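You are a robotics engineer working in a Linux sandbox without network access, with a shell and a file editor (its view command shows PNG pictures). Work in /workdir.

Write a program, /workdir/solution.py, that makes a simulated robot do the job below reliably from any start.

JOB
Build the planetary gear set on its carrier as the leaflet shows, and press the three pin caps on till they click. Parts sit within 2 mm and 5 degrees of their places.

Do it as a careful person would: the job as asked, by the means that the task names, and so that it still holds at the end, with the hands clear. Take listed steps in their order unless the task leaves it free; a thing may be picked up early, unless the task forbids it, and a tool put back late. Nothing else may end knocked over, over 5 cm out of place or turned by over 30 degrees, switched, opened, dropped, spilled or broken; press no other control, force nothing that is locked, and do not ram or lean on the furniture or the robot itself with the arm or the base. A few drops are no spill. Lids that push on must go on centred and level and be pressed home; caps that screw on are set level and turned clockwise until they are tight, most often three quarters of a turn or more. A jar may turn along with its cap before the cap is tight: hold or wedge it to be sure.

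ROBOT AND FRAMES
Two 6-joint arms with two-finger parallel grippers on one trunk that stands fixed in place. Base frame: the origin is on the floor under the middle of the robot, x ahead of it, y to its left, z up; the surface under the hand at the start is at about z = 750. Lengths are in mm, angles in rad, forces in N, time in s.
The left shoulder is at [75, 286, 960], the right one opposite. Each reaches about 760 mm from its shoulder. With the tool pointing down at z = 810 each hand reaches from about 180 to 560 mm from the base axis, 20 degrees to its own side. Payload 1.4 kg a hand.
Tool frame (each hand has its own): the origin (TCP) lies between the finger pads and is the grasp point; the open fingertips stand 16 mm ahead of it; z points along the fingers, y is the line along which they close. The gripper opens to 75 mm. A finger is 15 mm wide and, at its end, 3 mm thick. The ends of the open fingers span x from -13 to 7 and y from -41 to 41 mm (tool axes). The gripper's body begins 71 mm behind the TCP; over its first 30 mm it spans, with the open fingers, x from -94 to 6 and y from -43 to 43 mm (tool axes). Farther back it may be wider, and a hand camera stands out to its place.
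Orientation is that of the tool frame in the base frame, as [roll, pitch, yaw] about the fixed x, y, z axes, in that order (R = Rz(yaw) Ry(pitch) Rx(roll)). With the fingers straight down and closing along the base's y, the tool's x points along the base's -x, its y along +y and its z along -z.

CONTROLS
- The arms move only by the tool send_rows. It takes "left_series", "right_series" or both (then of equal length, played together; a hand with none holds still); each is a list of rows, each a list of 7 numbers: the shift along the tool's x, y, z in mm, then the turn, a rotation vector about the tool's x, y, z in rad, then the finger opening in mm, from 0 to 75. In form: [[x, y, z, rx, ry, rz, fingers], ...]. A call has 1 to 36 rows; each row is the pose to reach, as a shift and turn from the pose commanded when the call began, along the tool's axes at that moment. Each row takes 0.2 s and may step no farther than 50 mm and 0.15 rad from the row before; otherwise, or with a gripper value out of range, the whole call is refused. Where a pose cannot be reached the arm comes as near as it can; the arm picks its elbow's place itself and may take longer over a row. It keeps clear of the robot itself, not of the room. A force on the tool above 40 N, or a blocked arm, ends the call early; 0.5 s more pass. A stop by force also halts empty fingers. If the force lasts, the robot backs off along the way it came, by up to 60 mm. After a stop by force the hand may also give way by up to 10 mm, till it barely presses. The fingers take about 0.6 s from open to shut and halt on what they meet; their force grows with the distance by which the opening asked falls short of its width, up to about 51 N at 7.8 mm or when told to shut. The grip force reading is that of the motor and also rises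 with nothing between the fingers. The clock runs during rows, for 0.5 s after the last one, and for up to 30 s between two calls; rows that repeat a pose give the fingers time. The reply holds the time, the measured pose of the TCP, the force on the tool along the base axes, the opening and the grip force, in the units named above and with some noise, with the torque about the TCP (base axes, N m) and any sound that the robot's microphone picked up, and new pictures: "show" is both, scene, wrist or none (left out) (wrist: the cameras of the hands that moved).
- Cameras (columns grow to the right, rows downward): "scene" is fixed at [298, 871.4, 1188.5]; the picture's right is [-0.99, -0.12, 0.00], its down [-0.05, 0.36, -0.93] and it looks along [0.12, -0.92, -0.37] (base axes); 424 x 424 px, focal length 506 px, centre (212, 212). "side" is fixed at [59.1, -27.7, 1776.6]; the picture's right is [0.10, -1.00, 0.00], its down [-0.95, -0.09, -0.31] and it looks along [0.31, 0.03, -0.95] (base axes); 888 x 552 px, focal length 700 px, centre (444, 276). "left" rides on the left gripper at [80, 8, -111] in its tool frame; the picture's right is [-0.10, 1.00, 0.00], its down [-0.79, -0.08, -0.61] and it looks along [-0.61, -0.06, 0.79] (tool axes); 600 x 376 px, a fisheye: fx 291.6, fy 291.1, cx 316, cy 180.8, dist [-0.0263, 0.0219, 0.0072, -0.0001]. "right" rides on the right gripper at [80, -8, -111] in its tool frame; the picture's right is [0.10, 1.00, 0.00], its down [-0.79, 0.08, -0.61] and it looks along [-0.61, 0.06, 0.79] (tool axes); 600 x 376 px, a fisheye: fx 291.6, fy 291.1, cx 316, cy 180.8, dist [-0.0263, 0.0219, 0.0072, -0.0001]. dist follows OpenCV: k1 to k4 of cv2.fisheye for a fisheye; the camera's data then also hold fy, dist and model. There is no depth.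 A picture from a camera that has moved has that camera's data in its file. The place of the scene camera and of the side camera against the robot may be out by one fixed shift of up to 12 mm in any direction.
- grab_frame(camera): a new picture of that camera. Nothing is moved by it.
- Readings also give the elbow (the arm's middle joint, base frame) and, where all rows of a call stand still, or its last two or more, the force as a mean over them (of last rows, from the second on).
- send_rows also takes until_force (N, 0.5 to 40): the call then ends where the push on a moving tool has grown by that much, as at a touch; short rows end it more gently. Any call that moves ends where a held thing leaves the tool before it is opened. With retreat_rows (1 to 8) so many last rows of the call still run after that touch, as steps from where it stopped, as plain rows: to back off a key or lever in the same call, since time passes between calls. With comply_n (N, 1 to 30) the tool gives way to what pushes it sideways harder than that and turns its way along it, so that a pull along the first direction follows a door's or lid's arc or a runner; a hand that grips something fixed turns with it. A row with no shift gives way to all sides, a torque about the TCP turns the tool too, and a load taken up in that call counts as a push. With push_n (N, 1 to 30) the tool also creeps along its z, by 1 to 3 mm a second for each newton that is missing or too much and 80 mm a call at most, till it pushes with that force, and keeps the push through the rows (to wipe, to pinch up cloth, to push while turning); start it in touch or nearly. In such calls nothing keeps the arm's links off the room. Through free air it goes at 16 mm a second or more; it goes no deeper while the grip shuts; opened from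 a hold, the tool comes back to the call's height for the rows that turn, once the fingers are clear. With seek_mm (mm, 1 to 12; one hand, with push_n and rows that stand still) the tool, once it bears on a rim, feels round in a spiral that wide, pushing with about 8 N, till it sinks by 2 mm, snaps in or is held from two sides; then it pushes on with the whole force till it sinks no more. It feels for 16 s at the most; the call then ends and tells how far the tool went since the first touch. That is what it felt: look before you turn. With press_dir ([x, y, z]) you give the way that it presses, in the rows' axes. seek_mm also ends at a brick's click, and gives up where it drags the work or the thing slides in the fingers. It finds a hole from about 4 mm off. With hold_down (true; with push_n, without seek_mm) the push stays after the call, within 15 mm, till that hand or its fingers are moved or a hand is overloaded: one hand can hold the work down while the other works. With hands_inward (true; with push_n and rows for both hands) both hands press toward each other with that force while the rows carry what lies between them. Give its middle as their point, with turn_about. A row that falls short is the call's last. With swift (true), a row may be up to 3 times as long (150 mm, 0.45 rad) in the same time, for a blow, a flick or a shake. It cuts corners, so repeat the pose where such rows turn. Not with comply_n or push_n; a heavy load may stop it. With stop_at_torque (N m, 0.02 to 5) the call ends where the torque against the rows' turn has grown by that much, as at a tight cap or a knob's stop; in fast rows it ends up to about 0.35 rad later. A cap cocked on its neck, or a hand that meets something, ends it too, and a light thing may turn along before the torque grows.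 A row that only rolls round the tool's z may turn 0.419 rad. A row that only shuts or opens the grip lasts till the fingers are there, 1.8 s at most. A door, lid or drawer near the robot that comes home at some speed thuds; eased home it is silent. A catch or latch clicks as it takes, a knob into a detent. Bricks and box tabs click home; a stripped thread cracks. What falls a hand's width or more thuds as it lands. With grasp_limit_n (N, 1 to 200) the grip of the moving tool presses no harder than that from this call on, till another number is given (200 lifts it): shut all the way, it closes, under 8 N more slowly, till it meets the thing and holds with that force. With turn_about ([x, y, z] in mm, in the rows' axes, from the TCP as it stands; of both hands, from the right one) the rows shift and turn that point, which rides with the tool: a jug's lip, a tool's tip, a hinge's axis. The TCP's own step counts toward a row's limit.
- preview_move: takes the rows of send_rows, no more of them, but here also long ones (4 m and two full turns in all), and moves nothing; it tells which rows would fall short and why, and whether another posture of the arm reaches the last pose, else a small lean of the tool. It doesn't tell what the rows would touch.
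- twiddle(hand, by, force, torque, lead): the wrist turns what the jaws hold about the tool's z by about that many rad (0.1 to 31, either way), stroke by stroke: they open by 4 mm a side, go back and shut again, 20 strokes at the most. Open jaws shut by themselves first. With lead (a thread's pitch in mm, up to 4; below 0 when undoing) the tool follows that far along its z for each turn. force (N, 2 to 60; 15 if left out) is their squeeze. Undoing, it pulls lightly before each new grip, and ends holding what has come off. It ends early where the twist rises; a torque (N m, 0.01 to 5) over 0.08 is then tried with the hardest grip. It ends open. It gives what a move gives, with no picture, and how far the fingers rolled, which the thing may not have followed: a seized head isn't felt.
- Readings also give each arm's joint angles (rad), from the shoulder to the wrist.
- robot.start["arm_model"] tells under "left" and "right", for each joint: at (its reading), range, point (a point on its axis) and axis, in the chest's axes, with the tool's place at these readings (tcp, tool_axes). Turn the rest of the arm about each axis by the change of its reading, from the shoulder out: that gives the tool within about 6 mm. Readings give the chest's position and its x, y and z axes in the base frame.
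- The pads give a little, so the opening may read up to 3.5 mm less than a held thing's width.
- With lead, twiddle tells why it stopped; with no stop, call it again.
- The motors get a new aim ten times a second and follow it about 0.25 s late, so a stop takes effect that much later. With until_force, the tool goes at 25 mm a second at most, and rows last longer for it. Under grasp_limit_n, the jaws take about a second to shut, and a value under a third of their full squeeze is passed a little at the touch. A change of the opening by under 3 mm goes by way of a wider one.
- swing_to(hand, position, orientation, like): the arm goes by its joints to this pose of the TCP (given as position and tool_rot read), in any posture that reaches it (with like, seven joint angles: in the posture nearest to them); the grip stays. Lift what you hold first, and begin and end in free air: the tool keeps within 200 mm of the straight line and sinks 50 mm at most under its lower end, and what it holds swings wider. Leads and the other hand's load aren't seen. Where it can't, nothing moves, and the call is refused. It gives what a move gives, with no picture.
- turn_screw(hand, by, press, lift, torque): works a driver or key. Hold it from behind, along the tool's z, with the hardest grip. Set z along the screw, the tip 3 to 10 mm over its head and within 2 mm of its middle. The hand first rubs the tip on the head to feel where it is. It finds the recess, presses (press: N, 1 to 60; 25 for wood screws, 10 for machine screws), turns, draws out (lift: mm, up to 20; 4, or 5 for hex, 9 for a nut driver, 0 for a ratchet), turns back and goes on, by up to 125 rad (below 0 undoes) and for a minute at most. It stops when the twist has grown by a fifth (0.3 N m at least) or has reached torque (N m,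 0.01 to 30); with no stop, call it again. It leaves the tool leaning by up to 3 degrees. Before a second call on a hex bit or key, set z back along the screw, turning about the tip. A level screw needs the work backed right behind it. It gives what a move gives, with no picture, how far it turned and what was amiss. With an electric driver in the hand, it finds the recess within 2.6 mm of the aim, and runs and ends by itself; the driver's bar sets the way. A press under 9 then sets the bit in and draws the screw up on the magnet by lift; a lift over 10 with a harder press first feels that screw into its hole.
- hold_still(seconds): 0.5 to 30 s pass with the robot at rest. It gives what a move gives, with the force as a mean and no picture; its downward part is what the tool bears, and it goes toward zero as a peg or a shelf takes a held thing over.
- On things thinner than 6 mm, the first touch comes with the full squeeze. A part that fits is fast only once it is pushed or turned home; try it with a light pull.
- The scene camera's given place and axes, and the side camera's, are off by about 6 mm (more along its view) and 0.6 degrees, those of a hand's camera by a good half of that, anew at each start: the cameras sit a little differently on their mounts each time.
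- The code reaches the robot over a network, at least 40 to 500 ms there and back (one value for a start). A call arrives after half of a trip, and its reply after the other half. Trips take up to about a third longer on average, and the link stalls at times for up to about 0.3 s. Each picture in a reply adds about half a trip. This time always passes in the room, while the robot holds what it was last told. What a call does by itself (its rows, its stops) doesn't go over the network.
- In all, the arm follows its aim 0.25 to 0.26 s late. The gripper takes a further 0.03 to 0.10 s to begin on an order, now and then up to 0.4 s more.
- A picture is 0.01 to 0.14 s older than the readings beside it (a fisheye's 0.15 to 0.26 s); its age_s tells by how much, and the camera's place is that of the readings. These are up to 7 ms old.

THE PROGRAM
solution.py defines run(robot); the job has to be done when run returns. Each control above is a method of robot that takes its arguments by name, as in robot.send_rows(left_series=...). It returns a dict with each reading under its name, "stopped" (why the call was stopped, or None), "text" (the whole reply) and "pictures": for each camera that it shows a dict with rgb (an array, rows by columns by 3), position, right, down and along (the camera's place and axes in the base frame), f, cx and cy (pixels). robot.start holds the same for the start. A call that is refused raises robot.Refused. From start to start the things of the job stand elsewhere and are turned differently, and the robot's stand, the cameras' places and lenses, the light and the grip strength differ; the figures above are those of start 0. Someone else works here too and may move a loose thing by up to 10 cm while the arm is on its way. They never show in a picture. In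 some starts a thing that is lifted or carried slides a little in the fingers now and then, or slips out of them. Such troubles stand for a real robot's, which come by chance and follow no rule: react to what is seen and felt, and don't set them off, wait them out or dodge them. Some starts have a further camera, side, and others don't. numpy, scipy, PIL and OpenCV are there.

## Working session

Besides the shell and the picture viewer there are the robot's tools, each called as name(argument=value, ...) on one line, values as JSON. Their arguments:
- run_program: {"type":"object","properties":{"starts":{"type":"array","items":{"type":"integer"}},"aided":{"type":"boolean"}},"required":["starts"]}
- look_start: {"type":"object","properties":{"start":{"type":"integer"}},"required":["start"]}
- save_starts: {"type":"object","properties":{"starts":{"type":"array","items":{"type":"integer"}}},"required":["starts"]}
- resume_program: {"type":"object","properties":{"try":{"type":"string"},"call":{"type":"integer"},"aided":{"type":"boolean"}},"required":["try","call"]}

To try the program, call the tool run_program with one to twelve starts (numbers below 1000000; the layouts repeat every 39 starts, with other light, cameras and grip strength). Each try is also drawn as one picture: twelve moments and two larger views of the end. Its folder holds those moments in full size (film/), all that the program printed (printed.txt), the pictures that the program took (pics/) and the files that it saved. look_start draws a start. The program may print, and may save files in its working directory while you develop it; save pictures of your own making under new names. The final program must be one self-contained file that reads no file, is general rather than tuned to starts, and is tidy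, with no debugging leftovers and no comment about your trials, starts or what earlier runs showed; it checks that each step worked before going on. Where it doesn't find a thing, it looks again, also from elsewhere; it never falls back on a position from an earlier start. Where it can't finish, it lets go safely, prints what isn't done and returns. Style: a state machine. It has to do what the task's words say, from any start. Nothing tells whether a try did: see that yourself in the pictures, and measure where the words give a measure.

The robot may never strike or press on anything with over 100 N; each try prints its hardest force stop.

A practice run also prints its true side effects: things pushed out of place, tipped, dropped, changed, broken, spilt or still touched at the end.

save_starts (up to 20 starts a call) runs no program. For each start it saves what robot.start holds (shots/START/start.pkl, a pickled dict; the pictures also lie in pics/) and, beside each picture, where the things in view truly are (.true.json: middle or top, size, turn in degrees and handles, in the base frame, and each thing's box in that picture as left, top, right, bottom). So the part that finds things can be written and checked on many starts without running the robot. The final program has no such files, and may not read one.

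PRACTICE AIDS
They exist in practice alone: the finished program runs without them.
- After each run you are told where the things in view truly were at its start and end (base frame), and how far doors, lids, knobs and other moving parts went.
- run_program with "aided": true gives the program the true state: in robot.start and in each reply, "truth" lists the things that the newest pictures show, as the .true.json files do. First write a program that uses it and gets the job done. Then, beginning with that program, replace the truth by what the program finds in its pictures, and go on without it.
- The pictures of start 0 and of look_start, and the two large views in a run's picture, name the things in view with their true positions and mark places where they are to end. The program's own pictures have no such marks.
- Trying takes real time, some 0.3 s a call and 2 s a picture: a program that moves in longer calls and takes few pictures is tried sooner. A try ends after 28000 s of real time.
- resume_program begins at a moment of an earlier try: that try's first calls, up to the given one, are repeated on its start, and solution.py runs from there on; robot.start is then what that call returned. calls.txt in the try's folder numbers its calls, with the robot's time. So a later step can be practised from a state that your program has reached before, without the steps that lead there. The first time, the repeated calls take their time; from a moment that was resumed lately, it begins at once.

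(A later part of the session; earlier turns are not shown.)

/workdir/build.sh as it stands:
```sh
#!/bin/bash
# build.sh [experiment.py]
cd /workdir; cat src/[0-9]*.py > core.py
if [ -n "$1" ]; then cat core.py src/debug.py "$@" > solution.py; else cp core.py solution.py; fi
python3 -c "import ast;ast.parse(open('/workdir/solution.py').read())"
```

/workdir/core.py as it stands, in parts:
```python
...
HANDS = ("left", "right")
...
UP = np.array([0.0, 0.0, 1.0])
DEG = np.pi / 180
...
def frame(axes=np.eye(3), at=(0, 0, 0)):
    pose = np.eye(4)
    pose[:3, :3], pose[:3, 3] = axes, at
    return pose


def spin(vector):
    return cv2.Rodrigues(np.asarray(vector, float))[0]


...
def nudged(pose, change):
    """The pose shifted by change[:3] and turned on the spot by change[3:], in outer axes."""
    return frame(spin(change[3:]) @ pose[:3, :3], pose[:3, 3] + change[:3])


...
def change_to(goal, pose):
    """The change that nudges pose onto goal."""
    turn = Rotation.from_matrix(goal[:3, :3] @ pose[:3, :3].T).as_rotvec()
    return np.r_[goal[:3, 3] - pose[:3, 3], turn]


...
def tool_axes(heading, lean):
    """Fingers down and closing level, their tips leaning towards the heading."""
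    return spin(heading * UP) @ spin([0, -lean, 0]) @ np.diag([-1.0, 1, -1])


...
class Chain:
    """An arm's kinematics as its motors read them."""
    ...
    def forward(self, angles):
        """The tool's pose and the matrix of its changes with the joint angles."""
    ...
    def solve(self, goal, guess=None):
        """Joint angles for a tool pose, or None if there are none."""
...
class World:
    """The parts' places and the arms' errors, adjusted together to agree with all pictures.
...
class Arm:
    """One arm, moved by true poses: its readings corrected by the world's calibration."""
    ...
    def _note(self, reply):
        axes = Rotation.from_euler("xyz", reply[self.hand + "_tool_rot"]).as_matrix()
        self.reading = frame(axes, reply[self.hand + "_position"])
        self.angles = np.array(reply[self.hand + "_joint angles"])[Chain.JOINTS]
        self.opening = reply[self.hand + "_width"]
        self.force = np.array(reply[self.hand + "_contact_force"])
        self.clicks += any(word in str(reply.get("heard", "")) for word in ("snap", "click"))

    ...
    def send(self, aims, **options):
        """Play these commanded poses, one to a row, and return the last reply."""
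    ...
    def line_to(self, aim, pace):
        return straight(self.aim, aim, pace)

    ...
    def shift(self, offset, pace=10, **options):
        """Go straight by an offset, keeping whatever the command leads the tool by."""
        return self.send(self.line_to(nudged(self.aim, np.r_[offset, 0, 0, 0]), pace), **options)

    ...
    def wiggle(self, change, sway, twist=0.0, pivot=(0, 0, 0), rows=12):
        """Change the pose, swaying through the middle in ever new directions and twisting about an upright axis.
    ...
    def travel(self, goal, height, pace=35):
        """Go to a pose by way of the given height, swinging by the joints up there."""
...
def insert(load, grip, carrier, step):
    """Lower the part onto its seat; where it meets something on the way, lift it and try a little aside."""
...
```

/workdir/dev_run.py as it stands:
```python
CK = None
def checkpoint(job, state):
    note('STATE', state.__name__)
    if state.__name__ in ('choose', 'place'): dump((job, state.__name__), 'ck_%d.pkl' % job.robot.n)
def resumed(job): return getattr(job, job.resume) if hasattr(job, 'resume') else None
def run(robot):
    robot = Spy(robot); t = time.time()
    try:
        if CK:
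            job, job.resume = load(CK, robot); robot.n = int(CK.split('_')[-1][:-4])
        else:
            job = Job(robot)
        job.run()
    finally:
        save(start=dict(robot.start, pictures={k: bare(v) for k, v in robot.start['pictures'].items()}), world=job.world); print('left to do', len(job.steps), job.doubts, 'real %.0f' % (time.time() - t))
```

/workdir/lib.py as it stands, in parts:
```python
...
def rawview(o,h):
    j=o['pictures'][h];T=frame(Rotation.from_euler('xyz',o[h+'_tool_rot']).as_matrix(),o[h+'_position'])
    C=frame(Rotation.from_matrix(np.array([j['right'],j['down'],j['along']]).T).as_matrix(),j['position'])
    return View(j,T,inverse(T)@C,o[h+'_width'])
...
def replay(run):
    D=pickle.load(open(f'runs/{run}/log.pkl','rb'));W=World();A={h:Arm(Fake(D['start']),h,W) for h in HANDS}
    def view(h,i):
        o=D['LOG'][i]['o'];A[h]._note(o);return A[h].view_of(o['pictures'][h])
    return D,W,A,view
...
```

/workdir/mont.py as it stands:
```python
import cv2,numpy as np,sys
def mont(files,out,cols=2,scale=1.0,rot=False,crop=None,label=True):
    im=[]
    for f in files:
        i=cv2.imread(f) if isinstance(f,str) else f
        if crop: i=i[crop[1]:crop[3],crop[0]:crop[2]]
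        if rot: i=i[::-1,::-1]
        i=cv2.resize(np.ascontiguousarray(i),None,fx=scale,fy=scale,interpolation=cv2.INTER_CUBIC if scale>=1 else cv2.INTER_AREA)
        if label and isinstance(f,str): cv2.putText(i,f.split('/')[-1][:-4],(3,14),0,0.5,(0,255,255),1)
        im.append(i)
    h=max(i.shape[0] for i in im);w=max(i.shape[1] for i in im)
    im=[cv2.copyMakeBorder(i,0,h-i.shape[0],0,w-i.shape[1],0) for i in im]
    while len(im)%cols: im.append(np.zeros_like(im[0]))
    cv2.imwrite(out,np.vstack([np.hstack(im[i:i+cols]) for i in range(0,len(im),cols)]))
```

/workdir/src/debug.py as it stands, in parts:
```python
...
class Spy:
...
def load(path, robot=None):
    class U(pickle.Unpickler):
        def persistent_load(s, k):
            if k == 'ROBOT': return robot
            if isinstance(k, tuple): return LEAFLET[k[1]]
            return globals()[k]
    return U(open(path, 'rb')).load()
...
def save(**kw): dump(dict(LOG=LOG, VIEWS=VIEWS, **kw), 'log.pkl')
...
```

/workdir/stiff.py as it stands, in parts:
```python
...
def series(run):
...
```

```bash
cd /workdir && awk '$1>=388 && $1<=396' runs/018_start120/notes.txt | cut -c1-200; grep -v "descend\|STATE\|TRIAL\|held\|carrier\|map\|calib\|mount" runs/018_start120/notes.txt | cut -c1-260 | head -40
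```

```text
390 descend [ 1.93 -0.66  4.42] [-0.27 -0.2   0.12] lead [-6.63 -0.37 11.57] lag 4.4 [-1.8  1.5  0.4] -0.0
391 descend [ 1.63 -0.76  3.92] [-0.36 -0.29  0.12] lead [-6.33 -0.27  7.65] lag 8.3 [-4.1  1.7  3.4] -0.0
392 descend [1.93 0.14 3.82] [-0.44 -0.56  0.23] lead [-6.63 -1.17  3.83] lag 12.1 [-1.   1.   4.9] -0.0
396 * TRIAL planet star6 9 0.0 h0 17.8 h 18.1 [3.87 0.47] [ 4.19 -1.44] [ 2.6 -0.7  5.5]
73 inspected washer [361.27   9.61 749.96] 4.0 [ 0.39  0.31 -0.  ] 2
73 * STEP 10 washer [361.27   9.61 749.96] left lean 0 pick 320 put 340 cost 2.9 
75 pregrasp washer [ 0.06 -0.98  0.06] 0.84 1.00
80 table touched at 2.04
82 gauge [ 1.34 -0.09 -0.02] [ 0.19 -0.32  0.  ] 0.80 0.72
161     {} left hand out of reach, approached as far as the arm can: row 7 (row 7: joint 4 at its end (1 is at the shoulder); short by 5.0 mm and 0.105 rad)
176     {} left hand out of reach, approached as far as the arm can: row 3 (row 3: joint 4 at its end (1 is at the shoulder); short by 4.0 mm and 0.052 rad)
177     {} left hand out of reach, approached as far as the arm can: row 2 (row 2: joint 4 at its end (1 is at the shoulder); short by 4.0 mm and 0.052 rad)
178     {} left hand out of reach, approached as far as the arm can: row 14 (row 14: joint 4 at its end (1 is at the shoulder); short by 3.0 mm and 0.052 rad)
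213 *   lowered to 21.1 [ 1.8   1.3  21.14] [2.1 0.  5.3]
216 *   lowered to 22.3 [ 0.99  0.28 22.32] [ 4.  -1.9  5.9]
220 *   lowered to 22.0 [ 0.45  1.24 21.96] [-0.8 -0.3  6.3]
230 *   lowered to -0.1 [ 0.95 -0.03 -0.16] [-0.2  1.2  5. ]
235 seated? washer 0.2:0.62 1.2:0.54 2.4:0.45 9.4:0.11 11.9:0.17 17.0:0.20 19.3:0.24 20.0:0.22 23.3:0.11 27.5:0.14 29.4:0.16 34.0:0.12 35.4:0.10
238 inspected bearing [267.54 203.8  750.  ] 4.0 [0. 0. 0.] 1
238 * STEP 11 bearing [267.54 203.8  750.  ] left lean 0 pick 340 put 340 cost 0.0 
241 pregrasp bearing [-0.54  0.86 -0.16] 0.61 1.00
245 gauge [0.9  0.06 0.01] [ 0.    0.11 -0.  ] 0.60 0.49
252 * SLID
254 *   lowered to 29.7 [ 3.02  0.49 29.72] [0.3 0.1 4.7]
257 *   lowered to 30.6 [ 1.82 -1.23 30.59] [ 2.1 -0.8  4.3]
269 *   lowered to -1.8 [-0.86  2.61 -1.78] [ 3.7 -1.8  3. ]
274 seated? bearing -0.8:0.40 0.7:0.37 6.6:0.33 7.7:0.30 13.0:0.11 16.4:0.15 17.4:0.22 20.3:0.16 24.7:0.09 25.8:0.07 28.9:0.09 32.6:0.06
277 inspected sun [319.31 193.76 750.  ] 4.0 [0. 0. 0.] 1
277 * STEP 12 sun [319.31 193.76 750.  ] left lean 0 pick 340 put 310 cost 0.0 
280 pregrasp sun [ 1.69 -0.26  0.01] 0.54 1.00
285 gauge [-0.14 -0.11 -0.03] [-0.03 -0.5  -0.  ] 0.65 0.58
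293 *   lowered to 24.0 [ 7.45  0.36 23.92] [ 1.7 -0.8  4.8]
296 *   lowered to 24.8 [ 5.85 -0.21 24.74] [ 2.2 -1.6  5.9]
300 *   lowered to 24.2 [-2.21  3.09 24.18] [ 0.8 -1.4  7.8]
304 *   lowered to 24.5 [-1.28  1.21 24.47] [ 2.  -1.1  7.9]
308 *   lowered to 24.6 [-2.16  2.16 24.59] [ 0.  -0.1  7.7]
313 *   lowered to 24.5 [-1.04  1.49 24.46] [ 0.9 -0.8  9.6]
321 *   lowered to 0.9 [-0.91  1.08  0.94] [-2.1  0.9  4.7]
326 seated? sun 0.4:0.54 1.2:0.49 5.3:0.27 8.8:0.25 11.6:0.23 14.9:0.16 18.2:0.19 20.2:0.17 23.9:0.12
329 inspected planet [263.11 -97.73 750.  ] 4.0 [0. 0. 0.] 1
329 * STEP 13 planet [263.11 -97.73 750.  ] left lean 0 pick 300 put 20 cost 0.2 
332 pregrasp planet [ 2.02 -0.24  0.19] 0.62 1.00
337 gauge [ 0.45  0.01 -0.07] [ 0.13 -0.65  0.02] 0.72 1.00
498 *   lowered to 30.9 [ 7.46  2.08 30.95] [1.6 0.  3.1]
```

```bash
cd /workdir && timeout 900 python3 - <<'E'
import sys;sys.path.insert(0,'/workdir')
from stiff import *
X=[];Y=[]
for s in (78,82,84,85,90):
    R=series(f'017_start{s}');prev=None
    for i,r in enumerate(R):
        if r['w'][2]>12 and i>12:
            k=i
            while R[k]['w'][2]>1.5 and k>i-25: k-=1
            b=R[k]
            X.append(r['dq']-b['dq']);Y.append(r['tau'])
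            if i+1<len(R) and R[i+1]['w'][2]<12: print(s,r['n'],r['h'],'lead',r['d'][:3]-b['d'][:3],(r['d'][3:]-b['d'][3:])/DEG,'dq',100*X[-1],'tau',r['tau'],'F',r['w'][:3],'q',r['q'][:4])
X,Y=np.array(X),np.array(Y);print(len(X))
for j in range(6): x,y=X[:,j],Y[:,j];print(j,'K %.1f / %.1f'%(-x@y/(x@x),-y@y/(x@y)),'%.2f'%np.corrcoef(x,y)[0,1])
E
```

```text
0Traceback (most recent call last):
  File "<stdin>", line 14, in <module>
IndexError: too many indices for array: array is 1-dimensional, but 2 were indexed
```

```bash
cd /workdir && grep -h " press " runs/017_start{78,82,84,85,90}/notes.txt | head -50; grep -h -B8 "STATE check" runs/017_start78/notes.txt | tail -24 | cut -c1-180
```

```text
560 press [425.88  83.67 826.04] [ 1.6 -0.9  6.7]
561 press [425.39  83.57 824.84] [0.2 1.2 6. ]
592 press [369.72  86.06 826.22] [ 0.3 -0.3  4.5]
593 press [370.35  85.26 825.52] [-1.9 -2.4  6.6]
594 press [370.25  85.36 825.33] [-0.8 -0.8  9.6]
595 press [368.92  85.87 824.63] [-0.2  0.4  9.6]
625 press [402.65  32.51 826.13] [0.  1.3 6.8]
626 press [402.96  32.21 825.76] [-0.8 -0.5  7.1]
627 press [402.76  32.01 824.75] [-1.8 -0.7  8.1]
816 press [464.61  85.34 826.43] [0.9 0.6 6.6]
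817 press [464.7   85.52 826.36] [ 1.4 -0.3  8. ]
818 press [464.59  85.53 826.01] [ 1. -1.  9.]
819 press [464.56  86.43 824.91] [1.2 0.2 8.6]
848 press [408.77  86.79 827.09] [-0.8  1.2  5.3]
849 press [408.79  86.77 826.69] [-0.6  0.9  8.5]
850 press [408.58  86.76 826.68] [-0.3  0.7  7.8]
851 press [408.78  86.57 826.29] [-0.4  0.3  9.1]
852 press [408.09  86.65 825.18] [-0.9 -0.2 10.7]
881 press [438.89  33.99 826.46] [-1.  -1.8  5.7]
882 press [438.2   34.85 826.26] [0.3 0.6 8.1]
883 press [438.9   34.07 825.76] [-0.4 -0.3  8.7]
884 press [438.6   34.27 825.75] [-2.1 -1.6  8.8]
885 press [438.3   34.55 825.74] [-1.5 -1.7  9.5]
886 press [438.1   34.24 824.64] [-1.8 -1.  10.9]
709 press [468.2   37.66 826.9 ] [-1.1 -1.1  3.9]
710 press [468.3   37.67 827.1 ] [2.2 2.5 5.8]
711 press [468.51  37.86 826.41] [-0.4 -0.2  6.4]
712 press [468.5   37.94 826.1 ] [-1.3 -0.8  9. ]
713 press [468.22  37.23 824.61] [-3.4 -2.1 10.6]
741 press [411.29  37.57 825.73] [-0.3  0.3  4.4]
742 press [411.49  37.47 825.43] [0.6 1.  6.1]
743 press [411.59  37.37 824.83] [-0.2  0.8  5.9]
744 press [411.28  37.65 824.52] [-1.9 -0.7  7.6]
745 press [411.38  37.75 824.73] [1.4 1.4 9.5]
746 press [411.38  37.65 824.23] [-2.4 -1.4  8.8]
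747 press [411.09  37.13 823.03] [-1.7 -1.1 11.6]
775 press [440.25 -14.82 826.43] [-1.5 -1.8  3.8]
776 press [440.35 -14.82 826.33] [-1.9 -0.5  4.4]
777 press [440.05 -14.32 826.02] [-0.7 -2.   8.1]
778 press [440.24 -14.72 825.82] [-1.5 -0.8  8.2]
779 press [439.75 -14.74 824.83] [-2.1 -2.2  9.9]
516 press [467.6  192.1  826.07] [2.4 0.4 5.5]
517 press [467.18 192.21 825.72] [-2.5  1.2  6.4]
518 press [467.28 192.1  825.52] [1.3 0.1 8.9]
519 press [467.29 192.14 824.28] [0.5 0.4 8.5]
546 press [406.86 192.98 826.72] [ 0.1 -0.5  7.2]
547 press [406.86 192.97 826.22] [-1.2 -0.5  9.5]
548 press [406.36 193.38 825.31] [-2.   0.2 10.9]
581 press [440.46 143.25 827.52] [0.9 0.6 7.6]
582 press [440.56 143.27 827.11] [-0.7  0.8  9. ]
560 press [425.88  83.67 826.04] [ 1.6 -0.9  6.7]
561     {} heard: snap
561 press [425.39  83.57 824.84] [0.2 1.2 6. ]
564 STATE check
--
590 descend [ 0.67 -0.15  2.97] [ 0.16 -0.36 -0.11] lead [ 0.05  2.01 -9.88] lag 13.2 [0.6 0.  2.9] 0.0
591 descend [ 0.77 -0.35  2.57] [ 0.35 -0.59 -0.05] lead [ -0.05   2.21 -12.45] lag 15.7 [-1.9 -2.6  3.8] 0.0
591 *   lowered to -0.4 [ 0.76 -0.32 -0.32] [-1.9 -2.6  3.8]
592 press [369.72  86.06 826.22] [ 0.3 -0.3  4.5]
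593 press [370.35  85.26 825.52] [-1.9 -2.4  6.6]
594 press [370.25  85.36 825.33] [-0.8 -0.8  9.6]
595     {} heard: snap
595 press [368.92  85.87 824.63] [-0.2  0.4  9.6]
598 STATE check
--
622 descend [1.12 2.75 2.05] [ 0.77 -0.54 -0.22] lead [ 0.13 -0.23 -8.26] lag 8.6 [-0.9 -1.1  2.2] -0.0
623 descend [1.32 2.55 2.05] [ 0.77 -0.65 -0.35] lead [ -0.07  -0.03 -10.76] lag 11.1 [-0.1  0.2  2.8] -0.0
624 descend [1.52 2.45 1.85] [ 0.77 -0.65 -0.35] lead [ -0.27   0.07 -13.06] lag 13.4 [-0.1  0.8  4.5] -0.0
624 *   lowered to -1.1 [ 1.5   2.46 -0.99] [-0.1  0.8  4.5]
625 press [402.65  32.51 826.13] [0.  1.3 6.8]
626 press [402.96  32.21 825.76] [-0.8 -0.5  7.1]
627     {} heard: snap
627 press [402.76  32.01 824.75] [-1.8 -0.7  8.1]
630 STATE check
```

```bash
cd /workdir && cat > e7.py <<'E'
def run(robot):
    robot = Spy(robot); world = World(); rng = np.random.default_rng(1); out = []
    try:
        for hand, at, lean in (('right', (400, -400), 25), ('right', (330, -400), 0), ('left', (400, 430), 10)):
            arm = Arm(robot, hand, world) if hand == 'left' or not out else arm
            arm.order = 0.0
            goal = frame(tool_axes(0, lean * DEG), [*at, 800])
            arm.travel(goal, 880)
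            arm.wiggle(np.zeros(6), 2); base = arm.aim
            def log(tag):
                o = arm.send([arm.aim] * 4)
                out.append(dict(tag=tag, hand=hand, at=at, lean=lean, aim=arm.aim, reading=arm.reading, q=arm.angles, w=np.r_[o[hand + '_contact_force'], o[hand + '_torque']]))
            log('free')
            for k in range(14):
                lead = np.r_[rng.uniform(-30, 30), rng.uniform(-20, 20), -35 - rng.uniform(40, 75), rng.uniform(-4, 4, 3) * DEG]
                if k == 0: lead = np.r_[0, 0, -80, 0, 0, 0]
                arm.send(arm.line_to(nudged(base, lead), 8)); arm.wiggle(np.zeros(6), 2); log('press')
            arm.send(arm.line_to(base, 10)); arm.wiggle(np.zeros(6), 2); log('free')
            arm.shift(100 * UP)
    finally:
        save(start=dict(robot.start, pictures={}), out=out)
E
./build.sh dev_run.py e7.py
```

```text
(no output)
```

run_program(starts=[0,117])

```text
start 0: the program ran to its end; ended at 316 s after 147 calls; force stops 26, the hardest at 51 N; side effects: yellow lead a was pushed out of place; picture: runs/019_start0/film.png
truly, at the start (base frame, mm): pinion washer middle [392.0, -83.0, 751.0], turned -99.0 degrees; needle bearing middle [504.0, -131.0, 760.0], turned -38.0 degrees; planet pinion middle [560.0, -246.0, 760.0], turned -79.0 degrees; pinion washer middle [463.0, -180.0, 751.0], turned -120.0 degrees; needle bearing middle [204.0, -126.0, 760.0], turned -5.0 degrees; planet pinion middle [211.0, -218.0, 760.0], turned -166.0 degrees; pinion washer middle [326.0, -234.0, 751.0], turned -86.0 degrees; needle bearing middle [500.0, 2.0, 760.0], turned 76.0 degrees; planet pinion middle [256.0, -78.0, 760.0], turned -106.0 degrees; sun pinion middle [239.0, 54.0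, 773.0], turned -108.0 degrees; ring gear middle [416.0, 252.0, 759.0], turned 133.0 degrees; carrier spider middle [247.0, 291.0, 758.0], turned 2.0 degrees; pin cap middle [388.0, -160.0, 755.0], turned 136.0 degrees; pin cap middle [307.0, 70.0, 755.0], turned -159.0 degrees; pin cap middle [287.0, 125.0, 755.0], turned -6.0 degrees; planet carrier middle [395.0, 65.0, 786.0], turned -90.0 degrees
truly, at the end (base frame, mm): pinion washer middle [392.0, -83.0, 751.0], turned -99.0 degrees; needle bearing middle [504.0, -131.0, 760.0], turned -38.0 degrees; planet pinion middle [560.0, -246.0, 760.0], turned -79.0 degrees; pinion washer middle [463.0, -180.0, 751.0], turned -120.0 degrees; needle bearing middle [204.0, -126.0, 760.0], turned -5.0 degrees; planet pinion middle [211.0, -218.0, 760.0], turned -166.0 degrees; pinion washer middle [326.0, -234.0, 751.0], turned -86.0 degrees; needle bearing middle [500.0, 2.0, 760.0], turned 76.0 degrees; planet pinion middle [256.0, -78.0, 760.0], turned -106.0 degrees; sun pinion middle [239.0, 54.0, 773.0], turned -108.0 degrees; ring gear middle [416.0, 252.0, 759.0], turned 133.0 degrees; carrier spider middle [247.0, 291.0, 758.0], turned 2.0 degrees; pin cap middle [388.0, -160.0, 755.0], turned 136.0 degrees; pin cap middle [307.0, 70.0, 755.0], turned -159.0 degrees; pin cap middle [287.0, 125.0, 755.0], turned -6.0 degrees; blue plug middle [355.0, -414.0, 758.0], turned 1.0 degrees

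start 117: the program ran to its end; ended at 316 s after 147 calls; force stops 27, the hardest at 52 N; side effects: yellow lead a was pushed out of place; picture: runs/019_start117/film.png
truly, at the start (base frame, mm): pinion washer middle [392.0, -83.0, 751.0], turned -99.0 degrees; needle bearing middle [504.0, -131.0, 760.0], turned -38.0 degrees; planet pinion middle [560.0, -246.0, 760.0], turned -79.0 degrees; pinion washer middle [463.0, -180.0, 751.0], turned -120.0 degrees; needle bearing middle [204.0, -126.0, 760.0], turned -5.0 degrees; planet pinion middle [211.0, -218.0, 760.0], turned -166.0 degrees; pinion washer middle [326.0, -234.0, 751.0], turned -86.0 degrees; needle bearing middle [500.0, 2.0, 760.0], turned 76.0 degrees; planet pinion middle [256.0, -78.0, 760.0], turned -106.0 degrees; sun pinion middle [239.0, 54.0, 773.0], turned -108.0 degrees; ring gear middle [416.0, 252.0, 759.0], turned 133.0 degrees; carrier spider middle [247.0, 291.0, 758.0], turned 2.0 degrees; pin cap middle [388.0, -160.0, 755.0], turned 136.0 degrees; pin cap middle [307.0, 70.0, 755.0], turned -159.0 degrees; pin cap middle [287.0, 125.0, 755.0], turned -6.0 degrees; planet carrier middle [395.0, 65.0, 786.0], turned -90.0 degrees
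truly, at the end (base frame, mm): pinion washer middle [392.0, -83.0, 751.0], turned -99.0 degrees; needle bearing middle [504.0, -131.0, 760.0], turned -38.0 degrees; planet pinion middle [560.0, -246.0, 760.0], turned -79.0 degrees; pinion washer middle [463.0, -180.0, 751.0], turned -120.0 degrees; needle bearing middle [204.0, -126.0, 760.0], turned -5.0 degrees; planet pinion middle [211.0, -218.0, 760.0], turned -166.0 degrees; pinion washer middle [326.0, -234.0, 751.0], turned -86.0 degrees; needle bearing middle [500.0, 2.0, 760.0], turned 76.0 degrees; planet pinion middle [256.0, -78.0, 760.0], turned -106.0 degrees; sun pinion middle [239.0, 54.0, 773.0], turned -108.0 degrees; ring gear middle [416.0, 252.0, 759.0], turned 133.0 degrees; carrier spider middle [247.0, 291.0, 758.0], turned 2.0 degrees; pin cap middle [388.0, -160.0, 755.0], turned 136.0 degrees; pin cap middle [307.0, 70.0, 755.0], turned -159.0 degrees; pin cap middle [287.0, 125.0, 755.0], turned -6.0 degrees; blue plug middle [353.0, -413.0, 758.0], turned -1.0 degrees
```

```bash
cd /workdir && timeout 300 python3 - <<'E'
from lib import *
for run in ('019_start0',):
    D=load(f'runs/{run}/log.pkl');ch={h:Chain(D['start'],h) for h in HANDS}
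    for o in D['out']:
        P,J=ch[o['hand']].forward(o['q']);d=change_to(o['aim'],o['reading']);qa=ch[o['hand']].solve(nudged(P,d),o['q'])
        print(o['tag'][0],o['reading'][:3,3].round(0),d[:3].round(0),(d[3:]/DEG).round(1),'dq',None if qa is None else (100*(qa-o['q'])).round(1),'tau',(J.T@(o['w']*[1,1,1,1e3,1e3,1e3])/1e3).round(2),o['w'][:3])
E
head -12 runs/019_start0/notes.txt | cut -c1-250
```

```text
f [ 400. -400.  801.] [-0.  0. -1.] [ 0.1  0.  -0.1] dq [ 0.1  0.4  0.2 -0.5 -0.   0.2] tau [-0.01  0.    0.06  0.02  0.01  0.01] [-0.2  0.1  0. ]
p [ 409. -402.  756.] [ -9.   2. -36.] [-0.9  2.2  0.3] dq [ 1.1 11.5  1.6 -9.9  2.7 -0.6] tau [-0.78 -8.84 -1.09  1.18 -0.08  0.07] [-14.9   2.   34.5]
p [ 412. -402.  762.] [-1.  1.  0.] [ 0.6  0.6 -0. ] dq [-0.1  0.1 -0.7  1.8 -0.7  0.2] tau [ 0.12 -1.37 -0.49  0.01 -0.09  0.04] [-1.1  0.7  4.8]
p [ 411. -402.  761.] [ 0.  0. -1.] [-0.2 -0.9 -0.1] dq [ 0.  -0.   1.6 -3.2 -0.1  0.3] tau [-0.05 -1.05  0.3   0.32 -0.01  0.01] [-3.2  0.8  4.9]
p [ 411. -402.  760.] [ 0.  0. -0.] [0.3 0.2 0.1] dq [-0.2  0.2 -0.5  0.8 -0.6 -0.1] tau [-0.14 -1.22 -0.38 -0.06 -0.01 -0.01] [-1.5  0.   4.3]
p [ 412. -402.  761.] [-0.  0.  0.] [0.1 0.1 0.1] dq [ 0.   0.  -0.1  0.4 -0.1 -0. ] tau [-0.22 -1.19 -0.14  0.14  0.08 -0.02] [-2.2  0.   4.7]
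p [ 412. -403.  761.] [-0.  0. -0.] [0.9 0.2 0. ] dq [-0.7  0.5 -0.9  1.2 -1.6 -0.1] tau [-0.16 -1.24  0.03  0.3  -0.07  0.02] [-2.8  0.3  5.1]
p [ 410. -402.  760.] [-0.  1. -0.] [ 0.  -0.3 -0. ] dq [ 0.  -0.1  0.8 -1.3 -0.2  0.1] tau [-0.13 -1.06 -0.21  0.05  0.    0.01] [-1.6  0.1  4.1]
p [ 411. -402.  761.] [-0.  0. -0.] [ 0.3  0.2 -0. ] dq [-0.2  0.2 -0.3  0.6 -0.4  0. ] tau [-0.16 -0.86  0.14  0.25 -0.01  0.01] [-2.4  0.2  3.8]
p [ 410. -402.  760.] [-0.  0.  0.] [ 0.3  0.  -0.2] dq [-0.1  0.  -0.   0.1 -0.3  0.4] tau [ 0.11 -1.01  0.6   0.44 -0.14  0.02] [-4.   1.4  5.2]
p [ 411. -404.  761.] [0. 1. 0.] [0.3 0.6 0.1] dq [ 0.2  0.3 -1.2  2.  -0.   0.1] tau [-0.09 -1.1   0.04  0.23 -0.08  0.  ] [-2.5  0.4  4.6]
p [ 411. -404.  761.] [-0. -0.  0.] [0.3 0.2 0.2] dq [-0.2  0.3 -0.6  1.  -0.5 -0.4] tau [-0.12 -0.8  -0.17  0.08 -0.05 -0.01] [-1.2 -0.1  3. ]
p [ 411. -403.  760.] [-0.  0. -0.] [ 0.1 -0.1 -0.1] dq [-0.1 -0.   0.3 -0.4 -0.2  0.2] tau [-0.12 -1.08 -0.15  0.06 -0.11  0.03] [-1.9  0.2  4.1]
p [ 412. -402.  762.] [-0.  0. -0.] [ 0.3  0.4 -0.2] dq [-0.1  0.3 -0.9  1.4 -0.1  0.4] tau [ 0.02 -1.16 -0.    0.27 -0.08  0.07] [-2.3  0.8  4.8]
p [ 413. -401.  762.] [-0. -0.  0.] [ 0.   0.5 -0.1] dq [-0.   0.3 -0.8  1.3  0.2 -0. ] tau [-0.04 -1.18 -0.32  0.07  0.03 -0.01] [-1.4  0.3  4.2]
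f [ 399. -399.  796.] [ 1. -1.  4.] [-0.3  0.4 -0.2] dq [ 0.2 -0.5 -1.6  2.6  0.8  0.2] tau [-0.2  -0.09  0.1   0.11  0.11  0.01] [-0.7 -0.3  0.6]
f [ 328. -398.  795.] [ 2. -1.  5.] [-0.8  0.2 -0.2] dq [ 0.4 -0.7 -1.6  2.2  1.4  0.8] tau [-0.02  0.21  0.25  0.09  0.02 -0.02] [-0.4  0.  -0.5]
p [ 327. -398.  773.] [-4.  2.  2.] [ 0.3  1.  -0.2] dq [ 0.  -0.3  0.1  1.9  0.   0.4] tau [ 0.02 -0.64 -0.49 -0.04  0.03 -0.  ] [ 0.5 -0.1  2. ]
p [ 326. -400.  770.] [-3.  2.  4.] [ 0.4  1.2 -0.3] dq [ 0.2 -0.2 -1.1  3.5 -0.1  0.7] tau [-0.07 -0.54 -0.17  0.14  0.06 -0.  ] [-0.4 -0.1  2.1]
p [ 323. -400.  766.] [-6.  2.  2.] [ 0.4  1.5 -0.1] dq [ 0.1 -0.1 -0.2  3.   0.1  0.2] tau [ 0.2  -0.48 -0.48 -0.11 -0.04 -0.02] [0.9 0.3 1.3]
p [ 324. -400.  768.] [-4.  1.  2.] [ 0.3  1.1 -0.1] dq [ 0.   0.1 -0.4  2.3  0.1  0.2] tau [-0.31 -1.05 -0.63  0.04  0.28 -0.06] [ 0.  -1.2  3.4]
p [ 325. -402.  769.] [-7.  2.  2.] [ 0.4  1.7 -0.3] dq [-0.  -0.1  0.2  2.9  0.1  0.5] tau [ 0.19 -1.08 -0.64  0.07 -0.05  0.02] [0.6 0.5 3.5]
p [ 322. -403.  768.] [-5.  3.  3.] [ 0.8  1.5 -0.1] dq [ 0.1  0.1 -0.8  3.5 -0.5  0.2] tau [ 0.19 -0.71 -0.29  0.16 -0.13  0.03] [0.1 0.7 2.6]
p [ 320. -401.  768.] [-8.  2.  2.] [ 0.1  1.7 -0. ] dq [ 0.1 -0.2  0.5  2.7  0.7  0.2] tau [ 0.04 -0.88 -0.25  0.31  0.07  0.01] [-0.4  0.3  3.6]
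p [ 316. -402.  766.] [-6.  3.  2.] [ 0.6  1.5 -0.1] dq [ 0.1 -0.1  0.   2.9 -0.1  0.2] tau [ 0.05 -0.59 -0.04  0.34 -0.02  0.04] [-0.6  0.5  3. ]
p [ 316. -400.  769.] [-3.  0.  2.] [ 0.2  1.2 -0.1] dq [-0.1  0.5 -1.   2.5  0.1  0.1] tau [-0.06 -0.39 -0.16  0.14  0.07 -0.  ] [ 0.  -0.2  1.6]
p [ 314. -400.  763.] [ 28.  -0. -41.] [ 0.6 -7.6 -0.5] dq [ -0.1   9.6   2.5 -24.4  -5.1   0.5] tau [-0.08 -8.66 -2.34  3.16  0.63 -0.06] [-4.6  1.2 37. ]
p [ 314. -401.  767.] [-6.  1.  2.] [ 0.3  1.4 -0. ] dq [-0.1  0.1 -0.2  2.6  0.3 -0. ] tau [-0.09 -1.11 -0.44  0.29  0.13 -0.  ] [-0.3 -0.2  4.4]
p [ 316. -402.  764.] [ 42.  -2. -49.] [  0.4 -11.8   1.3] dq [  0.4   9.6   3.6 -32.5  -7.   -2.3] tau [-1.03 -8.65 -1.88  3.75  1.04  0.05] [-5.8 -1.5 36.6]
p [ 308. -403.  768.] [-5.  1.  2.] [ 0.   0.7 -0.1] dq [ 0.1 -1.   1.   1.2  0.3  0.2] tau [ 0.13 -0.39  0.1   0.32 -0.05  0.05] [-0.6  0.8  2.1]
p [ 310. -403.  768.] [-10.   2.   4.] [ 0.2  2.6 -0.2] dq [-0.1  0.  -0.1  4.6  0.9  0.4] tau [ 0.09 -0.82 -0.85 -0.21  0.07 -0.03] [ 1.5 -0.3  2.1]
f [ 337. -400.  792.] [-7. -0.  8.] [-0.2  2.3 -0.1] dq [ 0.1 -0.7 -2.   6.4  1.6  0.2] tau [-0.25 -0.03 -0.12 -0.09  0.15 -0.07] [ 0.  -1.  -0.1]
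f [400. 431. 800.] [ 0. -1. -0.] [-0.1  0.  -0.2] dq [ 0.3  0.   0.1 -0.  -0.1  0. ] tau [-0.22  0.19  0.08  0.    0.08  0.03] [ 0.   0.5 -0.5]
p [400. 431. 763.] [ -0.  -1. -43.] [-0.  -0.6 -0.5] dq [  0.2  10.7   3.5 -15.1  -0.5  -0.6] tau [ 0.03 -8.18 -2.83  1.49  0.1   0.08] [-4.8 -1.9 27. ]
p [401. 432. 764.] [ -8.  -2. -39.] [-0.2  0.8 -0.8] dq [ -0.1   9.    4.1 -11.7  -0.   -1.6] tau [ 0.16 -7.53 -3.    1.18  0.08  0.12] [-2.6 -1.6 23.9]
p [401. 431. 763.] [ 14.  -3. -45.] [-1.2 -4.3 -0.9] dq [ -0.1  11.6   3.3 -21.2  -4.6  -0.6] tau [ 0.1  -9.34 -2.47  2.19  0.47  0.08] [-8.  -3.5 32.6]
p [403. 428. 759.] [ 27.  -8. -64.] [-2.3 -8.   0.2] dq [  0.5  13.6   4.1 -29.8  -7.8   1.4] tau [ -0.38 -11.24  -3.63   2.91   0.95  -0.13] [-5.2 -0.7 36.2]
p [399. 434. 764.] [ -7.   6. -40.] [ 2.   0.9 -0.9] dq [ -0.5   9.8   3.5 -12.8   3.3  -2.7] tau [ 0.65 -8.01 -3.04  1.17 -0.38  0.21] [-3.5 -3.3 26.2]
p [397. 430. 760.] [-20. -11. -54.] [-2.1  2.9 -0.4] dq [  0.2  13.6   5.2 -12.8  -1.8  -0.2] tau [ -0.13 -10.78  -4.22   1.32   0.29  -0.01] [-5.3 -1.5 35. ]
p [403. 433. 763.] [ 19.   6. -59.] [ 1.3 -5.5 -1.8] dq [ -0.1  13.    3.6 -26.1  -1.4  -3.1] tau [  0.43 -10.06  -3.06   2.8    0.01   0.26] [-4.8 -3.2 32.8]
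p [396. 434. 759.] [-21.  15. -53.] [4.3 3.6 0.1] dq [ -1.5  13.7   4.8 -15.5   8.9  -3.1] tau [  1.66 -10.84  -3.8    1.57  -0.91   0.35] [-5.1 -6.9 36.3]
p [394. 428. 761.] [-3. -4.  3.] [-0.8  0.4 -0. ] dq [ 0.1 -1.3  0.5  1.9 -1.   0.3] tau [ 0.16  0.2   0.79  0.53 -0.1   0.06] [-1.9 -1.2  0.7]
p [395. 422. 732.] [-15.   9. -12.] [2.4 2.5 0.3] dq [-1.3  2.3  2.6 -2.2  5.1 -1.9] tau [ 1.47 -3.68 -0.95  0.57 -0.54  0.22] [-1.4 -5.  13.1]
p [395. 422. 731.] [-22.  -5. -13.] [-0.5  3.5  0.6] dq [-0.2  2.   4.   0.   1.4  0.7] tau [ 0.83 -4.2  -1.75  0.19 -0.28  0.08] [-0.4 -2.6 13.6]
p [392. 422. 730.] [ 35.  20. -28.] [ 5.  -8.9 -3. ] dq [ -0.1   5.    1.9 -24.4   3.2  -5.5] tau [ 0.73 -5.7   0.38  2.73 -0.47  0.57] [-8.9 -6.3 21.5]
p [397. 421. 731.] [-20.   3.  -9.] [1.  3.1 0.5] dq [-1.1  1.1  3.3  0.1  3.3 -1. ] tau [ 1.32 -3.23 -1.18  0.27 -0.58  0.27] [ 0.  -4.2 10.9]
p [396. 421. 729.] [ -8.  -7. -30.] [-0.6 -0.1 -0.6] dq [  0.6   6.8   4.8 -11.4  -1.1  -0.3] tau [ 0.26 -7.2  -1.81  1.45 -0.01  0.16] [-4.7 -2.6 25.3]
f [404. 435. 794.] [-4. -5.  6.] [-1.3  0.2  0.1] dq [ 0.  -2.3  0.8  2.6 -1.9  0.5] tau [-0.2  -0.09  0.09  0.12  0.11 -0.05] [-0.7  0.4  0.5]
7     {} stops so far: 1, the hardest at 44 N | stopped in row 2 (right hand): the force on the tool passed its limit at 44 N (the readings are from after the stop); the commanded pose is now the measured one
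8     {} stops so far: 1, the hardest at 44 N
9     {} stops so far: 1, the hardest at 44 N
10     {} stops so far: 2, the hardest at 51 N | stopped in row 7 (right hand): the force on the tool passed its limit at 51 N (the readings are from after the stop); the commanded pose is now the measured one
11     {} stops so far: 2, the hardest at 51 N
12     {} stops so far: 2, the hardest at 51 N
13     {} stops so far: 3, the hardest at 51 N | stopped in row 7 (right hand): the force on the tool passed its limit at 43 N (the readings are from after the stop); the commanded pose is now the measured one
14     {} stops so far: 3, the hardest at 51 N
15     {} stops so far: 3, the hardest at 51 N
16     {} stops so far: 4, the hardest at 51 N | stopped in row 5 (right hand): the force on the tool passed its limit at 42 N (the readings are from after the stop); the commanded pose is now the measured one
17     {} stops so far: 4, the hardest at 51 N
18     {} stops so far: 4, the hardest at 51 N
```

```bash
cd /workdir && timeout 600 python3 - <<'E'
from lib import *
import re
rd=lambda o,h: frame(Rotation.from_euler('xyz',o[h+'_tool_rot']).as_matrix(),o[h+'_position'])
for run in ('017_start80','017_start104','017_start88','018_start118','018_start120','018_start123'):
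    D=load(f'runs/{run}/log.pkl');L=D['LOG'];c=0
    for i,e in enumerate(L[1:-1],1):
        o=e['o']
        if 'out of reach' in o['text'] and c<5:
            c+=1;h=[k for k in e['kw'] if 'series' in k][0][:-7];s=e['kw'][h+'_series'];r=np.array(s[-1])
            exp=rd(L[i-1]['o'],h)@frame(spin(r[3:6]),r[:3])
            msg=[l for l in o['text'].split('\n') if 'out of reach' in l][0]
            out='%s %d rows %d | %s | miss %s'%(run[4:],e['n'],len(s),msg[msg.index(':'):][:150],change_to(exp,rd(o,h))[:3].round(0))
            s2=L[i+1]['kw'].get(h+'_series')
            if s2:
                r=np.array(s2[-1]);out+=' next-from-reading %s from-aim %s'%(change_to(rd(o,h)@frame(spin(r[3:6]),r[:3]),rd(L[i+1]['o'],h))[:3].round(0),change_to(exp@frame(spin(r[3:6]),r[:3]),rd(L[i+1]['o'],h))[:3].round(0))+(' OOR' if 'out of reach' in L[i+1]['o']['text'] else '')
            print(out, np.array(o[h+'_joint angles']))
D=load('runs/018_start131/log.pkl');st=D['start']
for h in HANDS: ch=Chain(st,h);print(h,st[h+'_position'],st[h+'_tool_rot'],st[h+'_joint angles'],ch.solve(rd(st,h)))
print(ch.limits)
E
```

```text
start80 383 rows 4 | : row 3 (row 3: the arm would meet the robot's body; short by 7.0 mm and 0.017 rad) | miss [ -9. -38.  -1.] next-from-reading [ -9. -37.  -0.] from-aim [-15. -75.  -0.] OOR [ 0.21 -0.18  0.    2.44  0.83  1.56  0.25]
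start80 384 rows 2 | : row 1 (row 1: the arm would meet the robot's body; short by 19.0 mm and 0.035 rad) | miss [ -9. -37.  -0.] next-from-reading [ -9. -37.  -0.] from-aim [-15. -74.  -0.] OOR [ 0.2  -0.18  0.    2.44  0.83  1.56  0.25]
start80 385 rows 2 | : row 1 (row 1: the arm would meet the robot's body; short by 19.0 mm and 0.035 rad) | miss [ -9. -37.  -0.] next-from-reading [ -9. -37.  -0.] from-aim [-15. -74.   0.] OOR [ 0.2  -0.18  0.    2.44  0.83  1.56  0.25]
start80 386 rows 2 | : row 1 (row 1: the arm would meet the robot's body; short by 19.0 mm and 0.035 rad) | miss [ -9. -37.  -0.] next-from-reading [ -8. -37.  -0.] from-aim [-15. -74.   0.] OOR [ 0.2  -0.18  0.    2.44  0.83  1.56  0.25]
start80 387 rows 2 | : row 1 (row 1: the arm would meet the robot's body; short by 18.0 mm and 0.035 rad) | miss [ -8. -37.  -0.] next-from-reading [ -8. -37.  -0.] from-aim [-15. -74.   0.] OOR [ 0.2  -0.18  0.    2.44  0.83  1.56  0.25]
start104 646 rows 5 | : row 5 (row 5: the arm would meet the robot's body; short by 26.0 mm and 0.0 rad) | miss [-26.   0.  -5.] next-from-reading [ 1.  2. -3.] from-aim [-25.   2.  -8.] [ 0.   -0.17  0.    2.37  0.96  1.59  0.04]
start88 728 rows 36 | : row 15 (row 15: joint 6 at its end (1 is at the shoulder); short by 4.0 mm and 0.035 rad) | miss [68. 44. -7.] next-from-reading [-0.  1.  0.] from-aim [68. 45. -7.] [ 0.8   0.48  0.    1.66  1.02  1.59 -2.05]
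start88 730 rows 36 | : row 2 (row 2: joint 6 at its end (1 is at the shoulder); short by 4.0 mm and 0.14 rad) | miss [-85.   3.  -2.] next-from-reading [ 0.  0. -0.] from-aim [-85.   3.  -2.] [ 0.8   0.48  0.    1.65  1.02  1.58 -2.05]
start88 732 rows 36 | : row 1 (row 1: joint 6 at its end (1 is at the shoulder); short by 5.0 mm and 0.14 rad) | miss [-84.  11.  -2.] next-from-reading [-0. -0.  0.] from-aim [-84.  11.  -2.] [ 0.8   0.48  0.    1.65  1.02  1.58 -2.05]
start88 734 rows 36 | : row 1 (row 1: joint 6 at its end (1 is at the shoulder); short by 4.0 mm and 0.14 rad) | miss [-83.  16.  -2.] next-from-reading [0. 0. 0.] from-aim [-83.  16.  -2.] [ 0.81  0.48  0.    1.65  1.02  1.59 -2.06]
start88 736 rows 36 | : row 2 (row 2: joint 6 at its end (1 is at the shoulder); short by 5.0 mm and 0.14 rad) | miss [-83.   9.  -2.] next-from-reading [0. 0. 0.] from-aim [-83.   9.  -2.] [ 0.81  0.48  0.    1.65  1.02  1.59 -2.05]
start118 127 rows 24 | : row 14 (row 14: joint 4 at its end (1 is at the shoulder); short by 3.0 mm and 0.052 rad) | miss [-17.   4.  -6.] next-from-reading [ 3.  1. 13.] from-aim [-14.   5.   8.] [0.25 1.29 0.   0.38 1.39 1.6  0.14]
start118 143 rows 24 | : row 3 (row 3: joint 4 at its end (1 is at the shoulder); short by 2.0 mm and 0.122 rad) | miss [-36.  10. -22.] next-from-reading [ 8. -4. 21.] from-aim [-28.   6.  -1.] [0.27 1.29 0.   0.32 1.37 1.66 0.16]
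start118 149 rows 13 | : row 3 (row 3: joint 4 at its end (1 is at the shoulder); short by 22.0 mm and 0.07 rad) | miss [120. -36. -88.] next-from-reading [0. 0. 0.] from-aim [120. -36. -88.] [ 0.71  0.75  0.    1.61  1.52  1.27 -0.38]
start120 161 rows 24 | : row 7 (row 7: joint 4 at its end (1 is at the shoulder); short by 5.0 mm and 0.105 rad) | miss [ 8. -2.  7.] next-from-reading [-2.  1. 11.] from-aim [ 7.  0. 17.] [0.55 1.34 0.   0.32 1.55 1.75 0.04]
start120 176 rows 24 | : row 3 (row 3: joint 4 at its end (1 is at the shoulder); short by 4.0 mm and 0.052 rad) | miss [-0. -2.  1.] next-from-reading [-2.  3. -3.] from-aim [-2.  1. -2.] OOR [ 0.47  1.35  0.    0.31  1.53  1.52 -0.04]
start120 177 rows 24 | : row 2 (row 2: joint 4 at its end (1 is at the shoulder); short by 4.0 mm and 0.052 rad) | miss [-2.  3. -3.] next-from-reading [ 1. -2.  1.] from-aim [-1.  1. -3.] OOR [0.5  1.34 0.   0.32 1.52 1.62 0.  ]
start120 178 rows 24 | : row 14 (row 14: joint 4 at its end (1 is at the shoulder); short by 3.0 mm and 0.052 rad) | miss [ 1. -2.  1.] next-from-reading [-1. -0. 11.] from-aim [-1. -2. 12.] [ 0.49  1.36  0.    0.3   1.54  1.59 -0.01]
start123 252 rows 2 | : row 1 (row 1: the arm can't take that pose from this posture; short by 0.0 mm and 0.052 rad) | miss [-2.  2.  2.] next-from-reading [ 0. -0.  0.] from-aim [-2.  2.  2.] [0.51 1.24 0.   0.37 1.45 1.55 0.85]
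start123 293 rows 4 | : row 4 (row 4: joint 4 at its end (1 is at the shoulder); short by 5.0 mm and 0.0 rad) | miss [-5.  3. 21.] next-from-reading [ 9. -6. -7.] from-aim [ 4. -3. 14.] [ 0.67  1.24  0.    0.4   1.47  1.56 -0.38]
start123 298 rows 5 | : row 5 (row 5: joint 4 at its end (1 is at the shoulder); short by 6.0 mm and 0.0 rad) | miss [-9.  6. 24.] next-from-reading [ 8. -8. -1.] from-aim [-2. -2. 23.] [ 0.67  1.24  0.    0.38  1.46  1.56 -0.38]
start123 305 rows 12 | : row 2 (row 2: joint 4 at its end (1 is at the shoulder); short by 9.0 mm and 0.0 rad) | miss [ 75. 128. -73.] next-from-reading [ 0. -0.  0.] from-aim [ 75. 127. -73.] [ 0.68  1.05  0.    0.64  1.51  1.57 -0.38]
left [299.0, 150.6, 1021.9] [3.14, 0.005, 3.139] [0.487, 0.194, 0.0, 1.445, 1.499, 1.574, 0.487] [0.49 0.19 1.45 1.5  1.57 0.49]
right [260.1, -459.0, 1032.8] [-3.13, 0.005, 3.14] [-0.574, 0.082, 0.0, 1.529, 1.52, 1.578, -0.571] [-0.57  0.08  1.53  1.52  1.58 -0.57]
[[-2.58  3.02]
 [-1.54  2.06]
 [ 0.03  3.05]
 [-1.54  1.54]
 [ 0.03  3.11]
 [-2.06  2.06]]
```

```bash
cd /workdir && timeout 900 python3 - <<'E'
from lib import *
for d in sorted(glob.glob('runs/01[3-8]_start*')):
    if not os.path.exists(d+'/log.pkl'): continue
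    try: L=load(d+'/log.pkl')['LOG']
    except Exception as e: continue
    for i,e in enumerate(L[1:],1):
        ks=[k for k in e['kw'] if 'series' in k]
        if not ks: continue
        h=ks[0][:-7];o=e['o'];p=L[i-1]['o'];s=e['kw'][ks[0]]
        if s[-1][6]==0 and p[h+'_width']>6 and o[h+'_width']<p[h+'_width']-4 and len(s)>2:
            k=i
            while k>0 and not (L[k]['kw'].get(ks[0]) and L[k]['kw'][ks[0]][-1][6]>0): k-=1
            print(d[5:],e['n'],'calls since grip',i-k,'w',p[h+'_width'],o[h+'_width'],p[h+'_position'],o[h+'_position'],'rows',len(s),str(o['stopped'])[:110],o.get('heard'))
E
grep -c SLID runs/018*/notes.txt | tr '\n' ' '; grep -B3 SLID runs/018*/notes.txt | grep -E "held|SLID" | cut -c1-150 | head -20
```

```text
017_start88 86 calls since grip 5 w 22.4 0.0 [478.3, -5.4, 786.2] [488.0, 120.3, 874.8] rows 10 stopped in row 9 (left hand): the held thing left the tool; the commanded pose is now the measured one None
017_start88 350 calls since grip 6 w 21.1 0.0 [576.8, 164.0, 794.0] [448.5, 165.2, 881.4] rows 8 stopped in row 8 (left hand): the held thing left the tool; the commanded pose is now the measured one None
017_start88 433 calls since grip 5 w 32.3 0.0 [248.9, -128.4, 790.5] [385.9, 33.3, 880.9] rows 15 stopped in row 11 (left hand): the held thing left the tool; the commanded pose is now the measured one thud
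017_start90 373 calls since grip 3 w 32.4 0.0 [508.7, -98.4, 781.6] [508.0, -98.7, 800.4] rows 4 stopped in row 4 (right hand): the held thing left the tool; the commanded pose is now the measured one None
017_start90 614 calls since grip 76 w 32.6 0.0 [490.3, 26.3, 839.0] [347.3, 116.0, 804.1] rows 10 stopped in row 10 (right hand): the held thing left the tool; the commanded pose is now the measured one None
runs/018_start117/notes.txt:0 runs/018_start118/notes.txt:0 runs/018_start120/notes.txt:1 runs/018_start121/notes.txt:0 runs/018_start122/notes.txt:0 runs/018_start123/notes.txt:0 runs/018_start128/notes.txt:0 runs/018_start129/notes.txt:0 runs/018_start131/notes.txt:0 runs/018_start135/notes.txt:0 runs/018_start138/notes.txt:0 runs/018_start146/notes.txt:1 runs/018_start120/notes.txt-252 held -2.1:0.29 -2.4:0.25 -2.6:0.33 -10.1:0.20 [ 0.09 -0.02] [ 0.03 -0.13 -0.  ]
runs/018_start120/notes.txt:252 * SLID
runs/018_start146/notes.txt-249 held -2.8:0.36 -2.8:0.39 -2.7:0.39 -9.1:0.11 [-0.02  0.03] [-0.12  0.12  0.01]
runs/018_start146/notes.txt:249 * SLID
```

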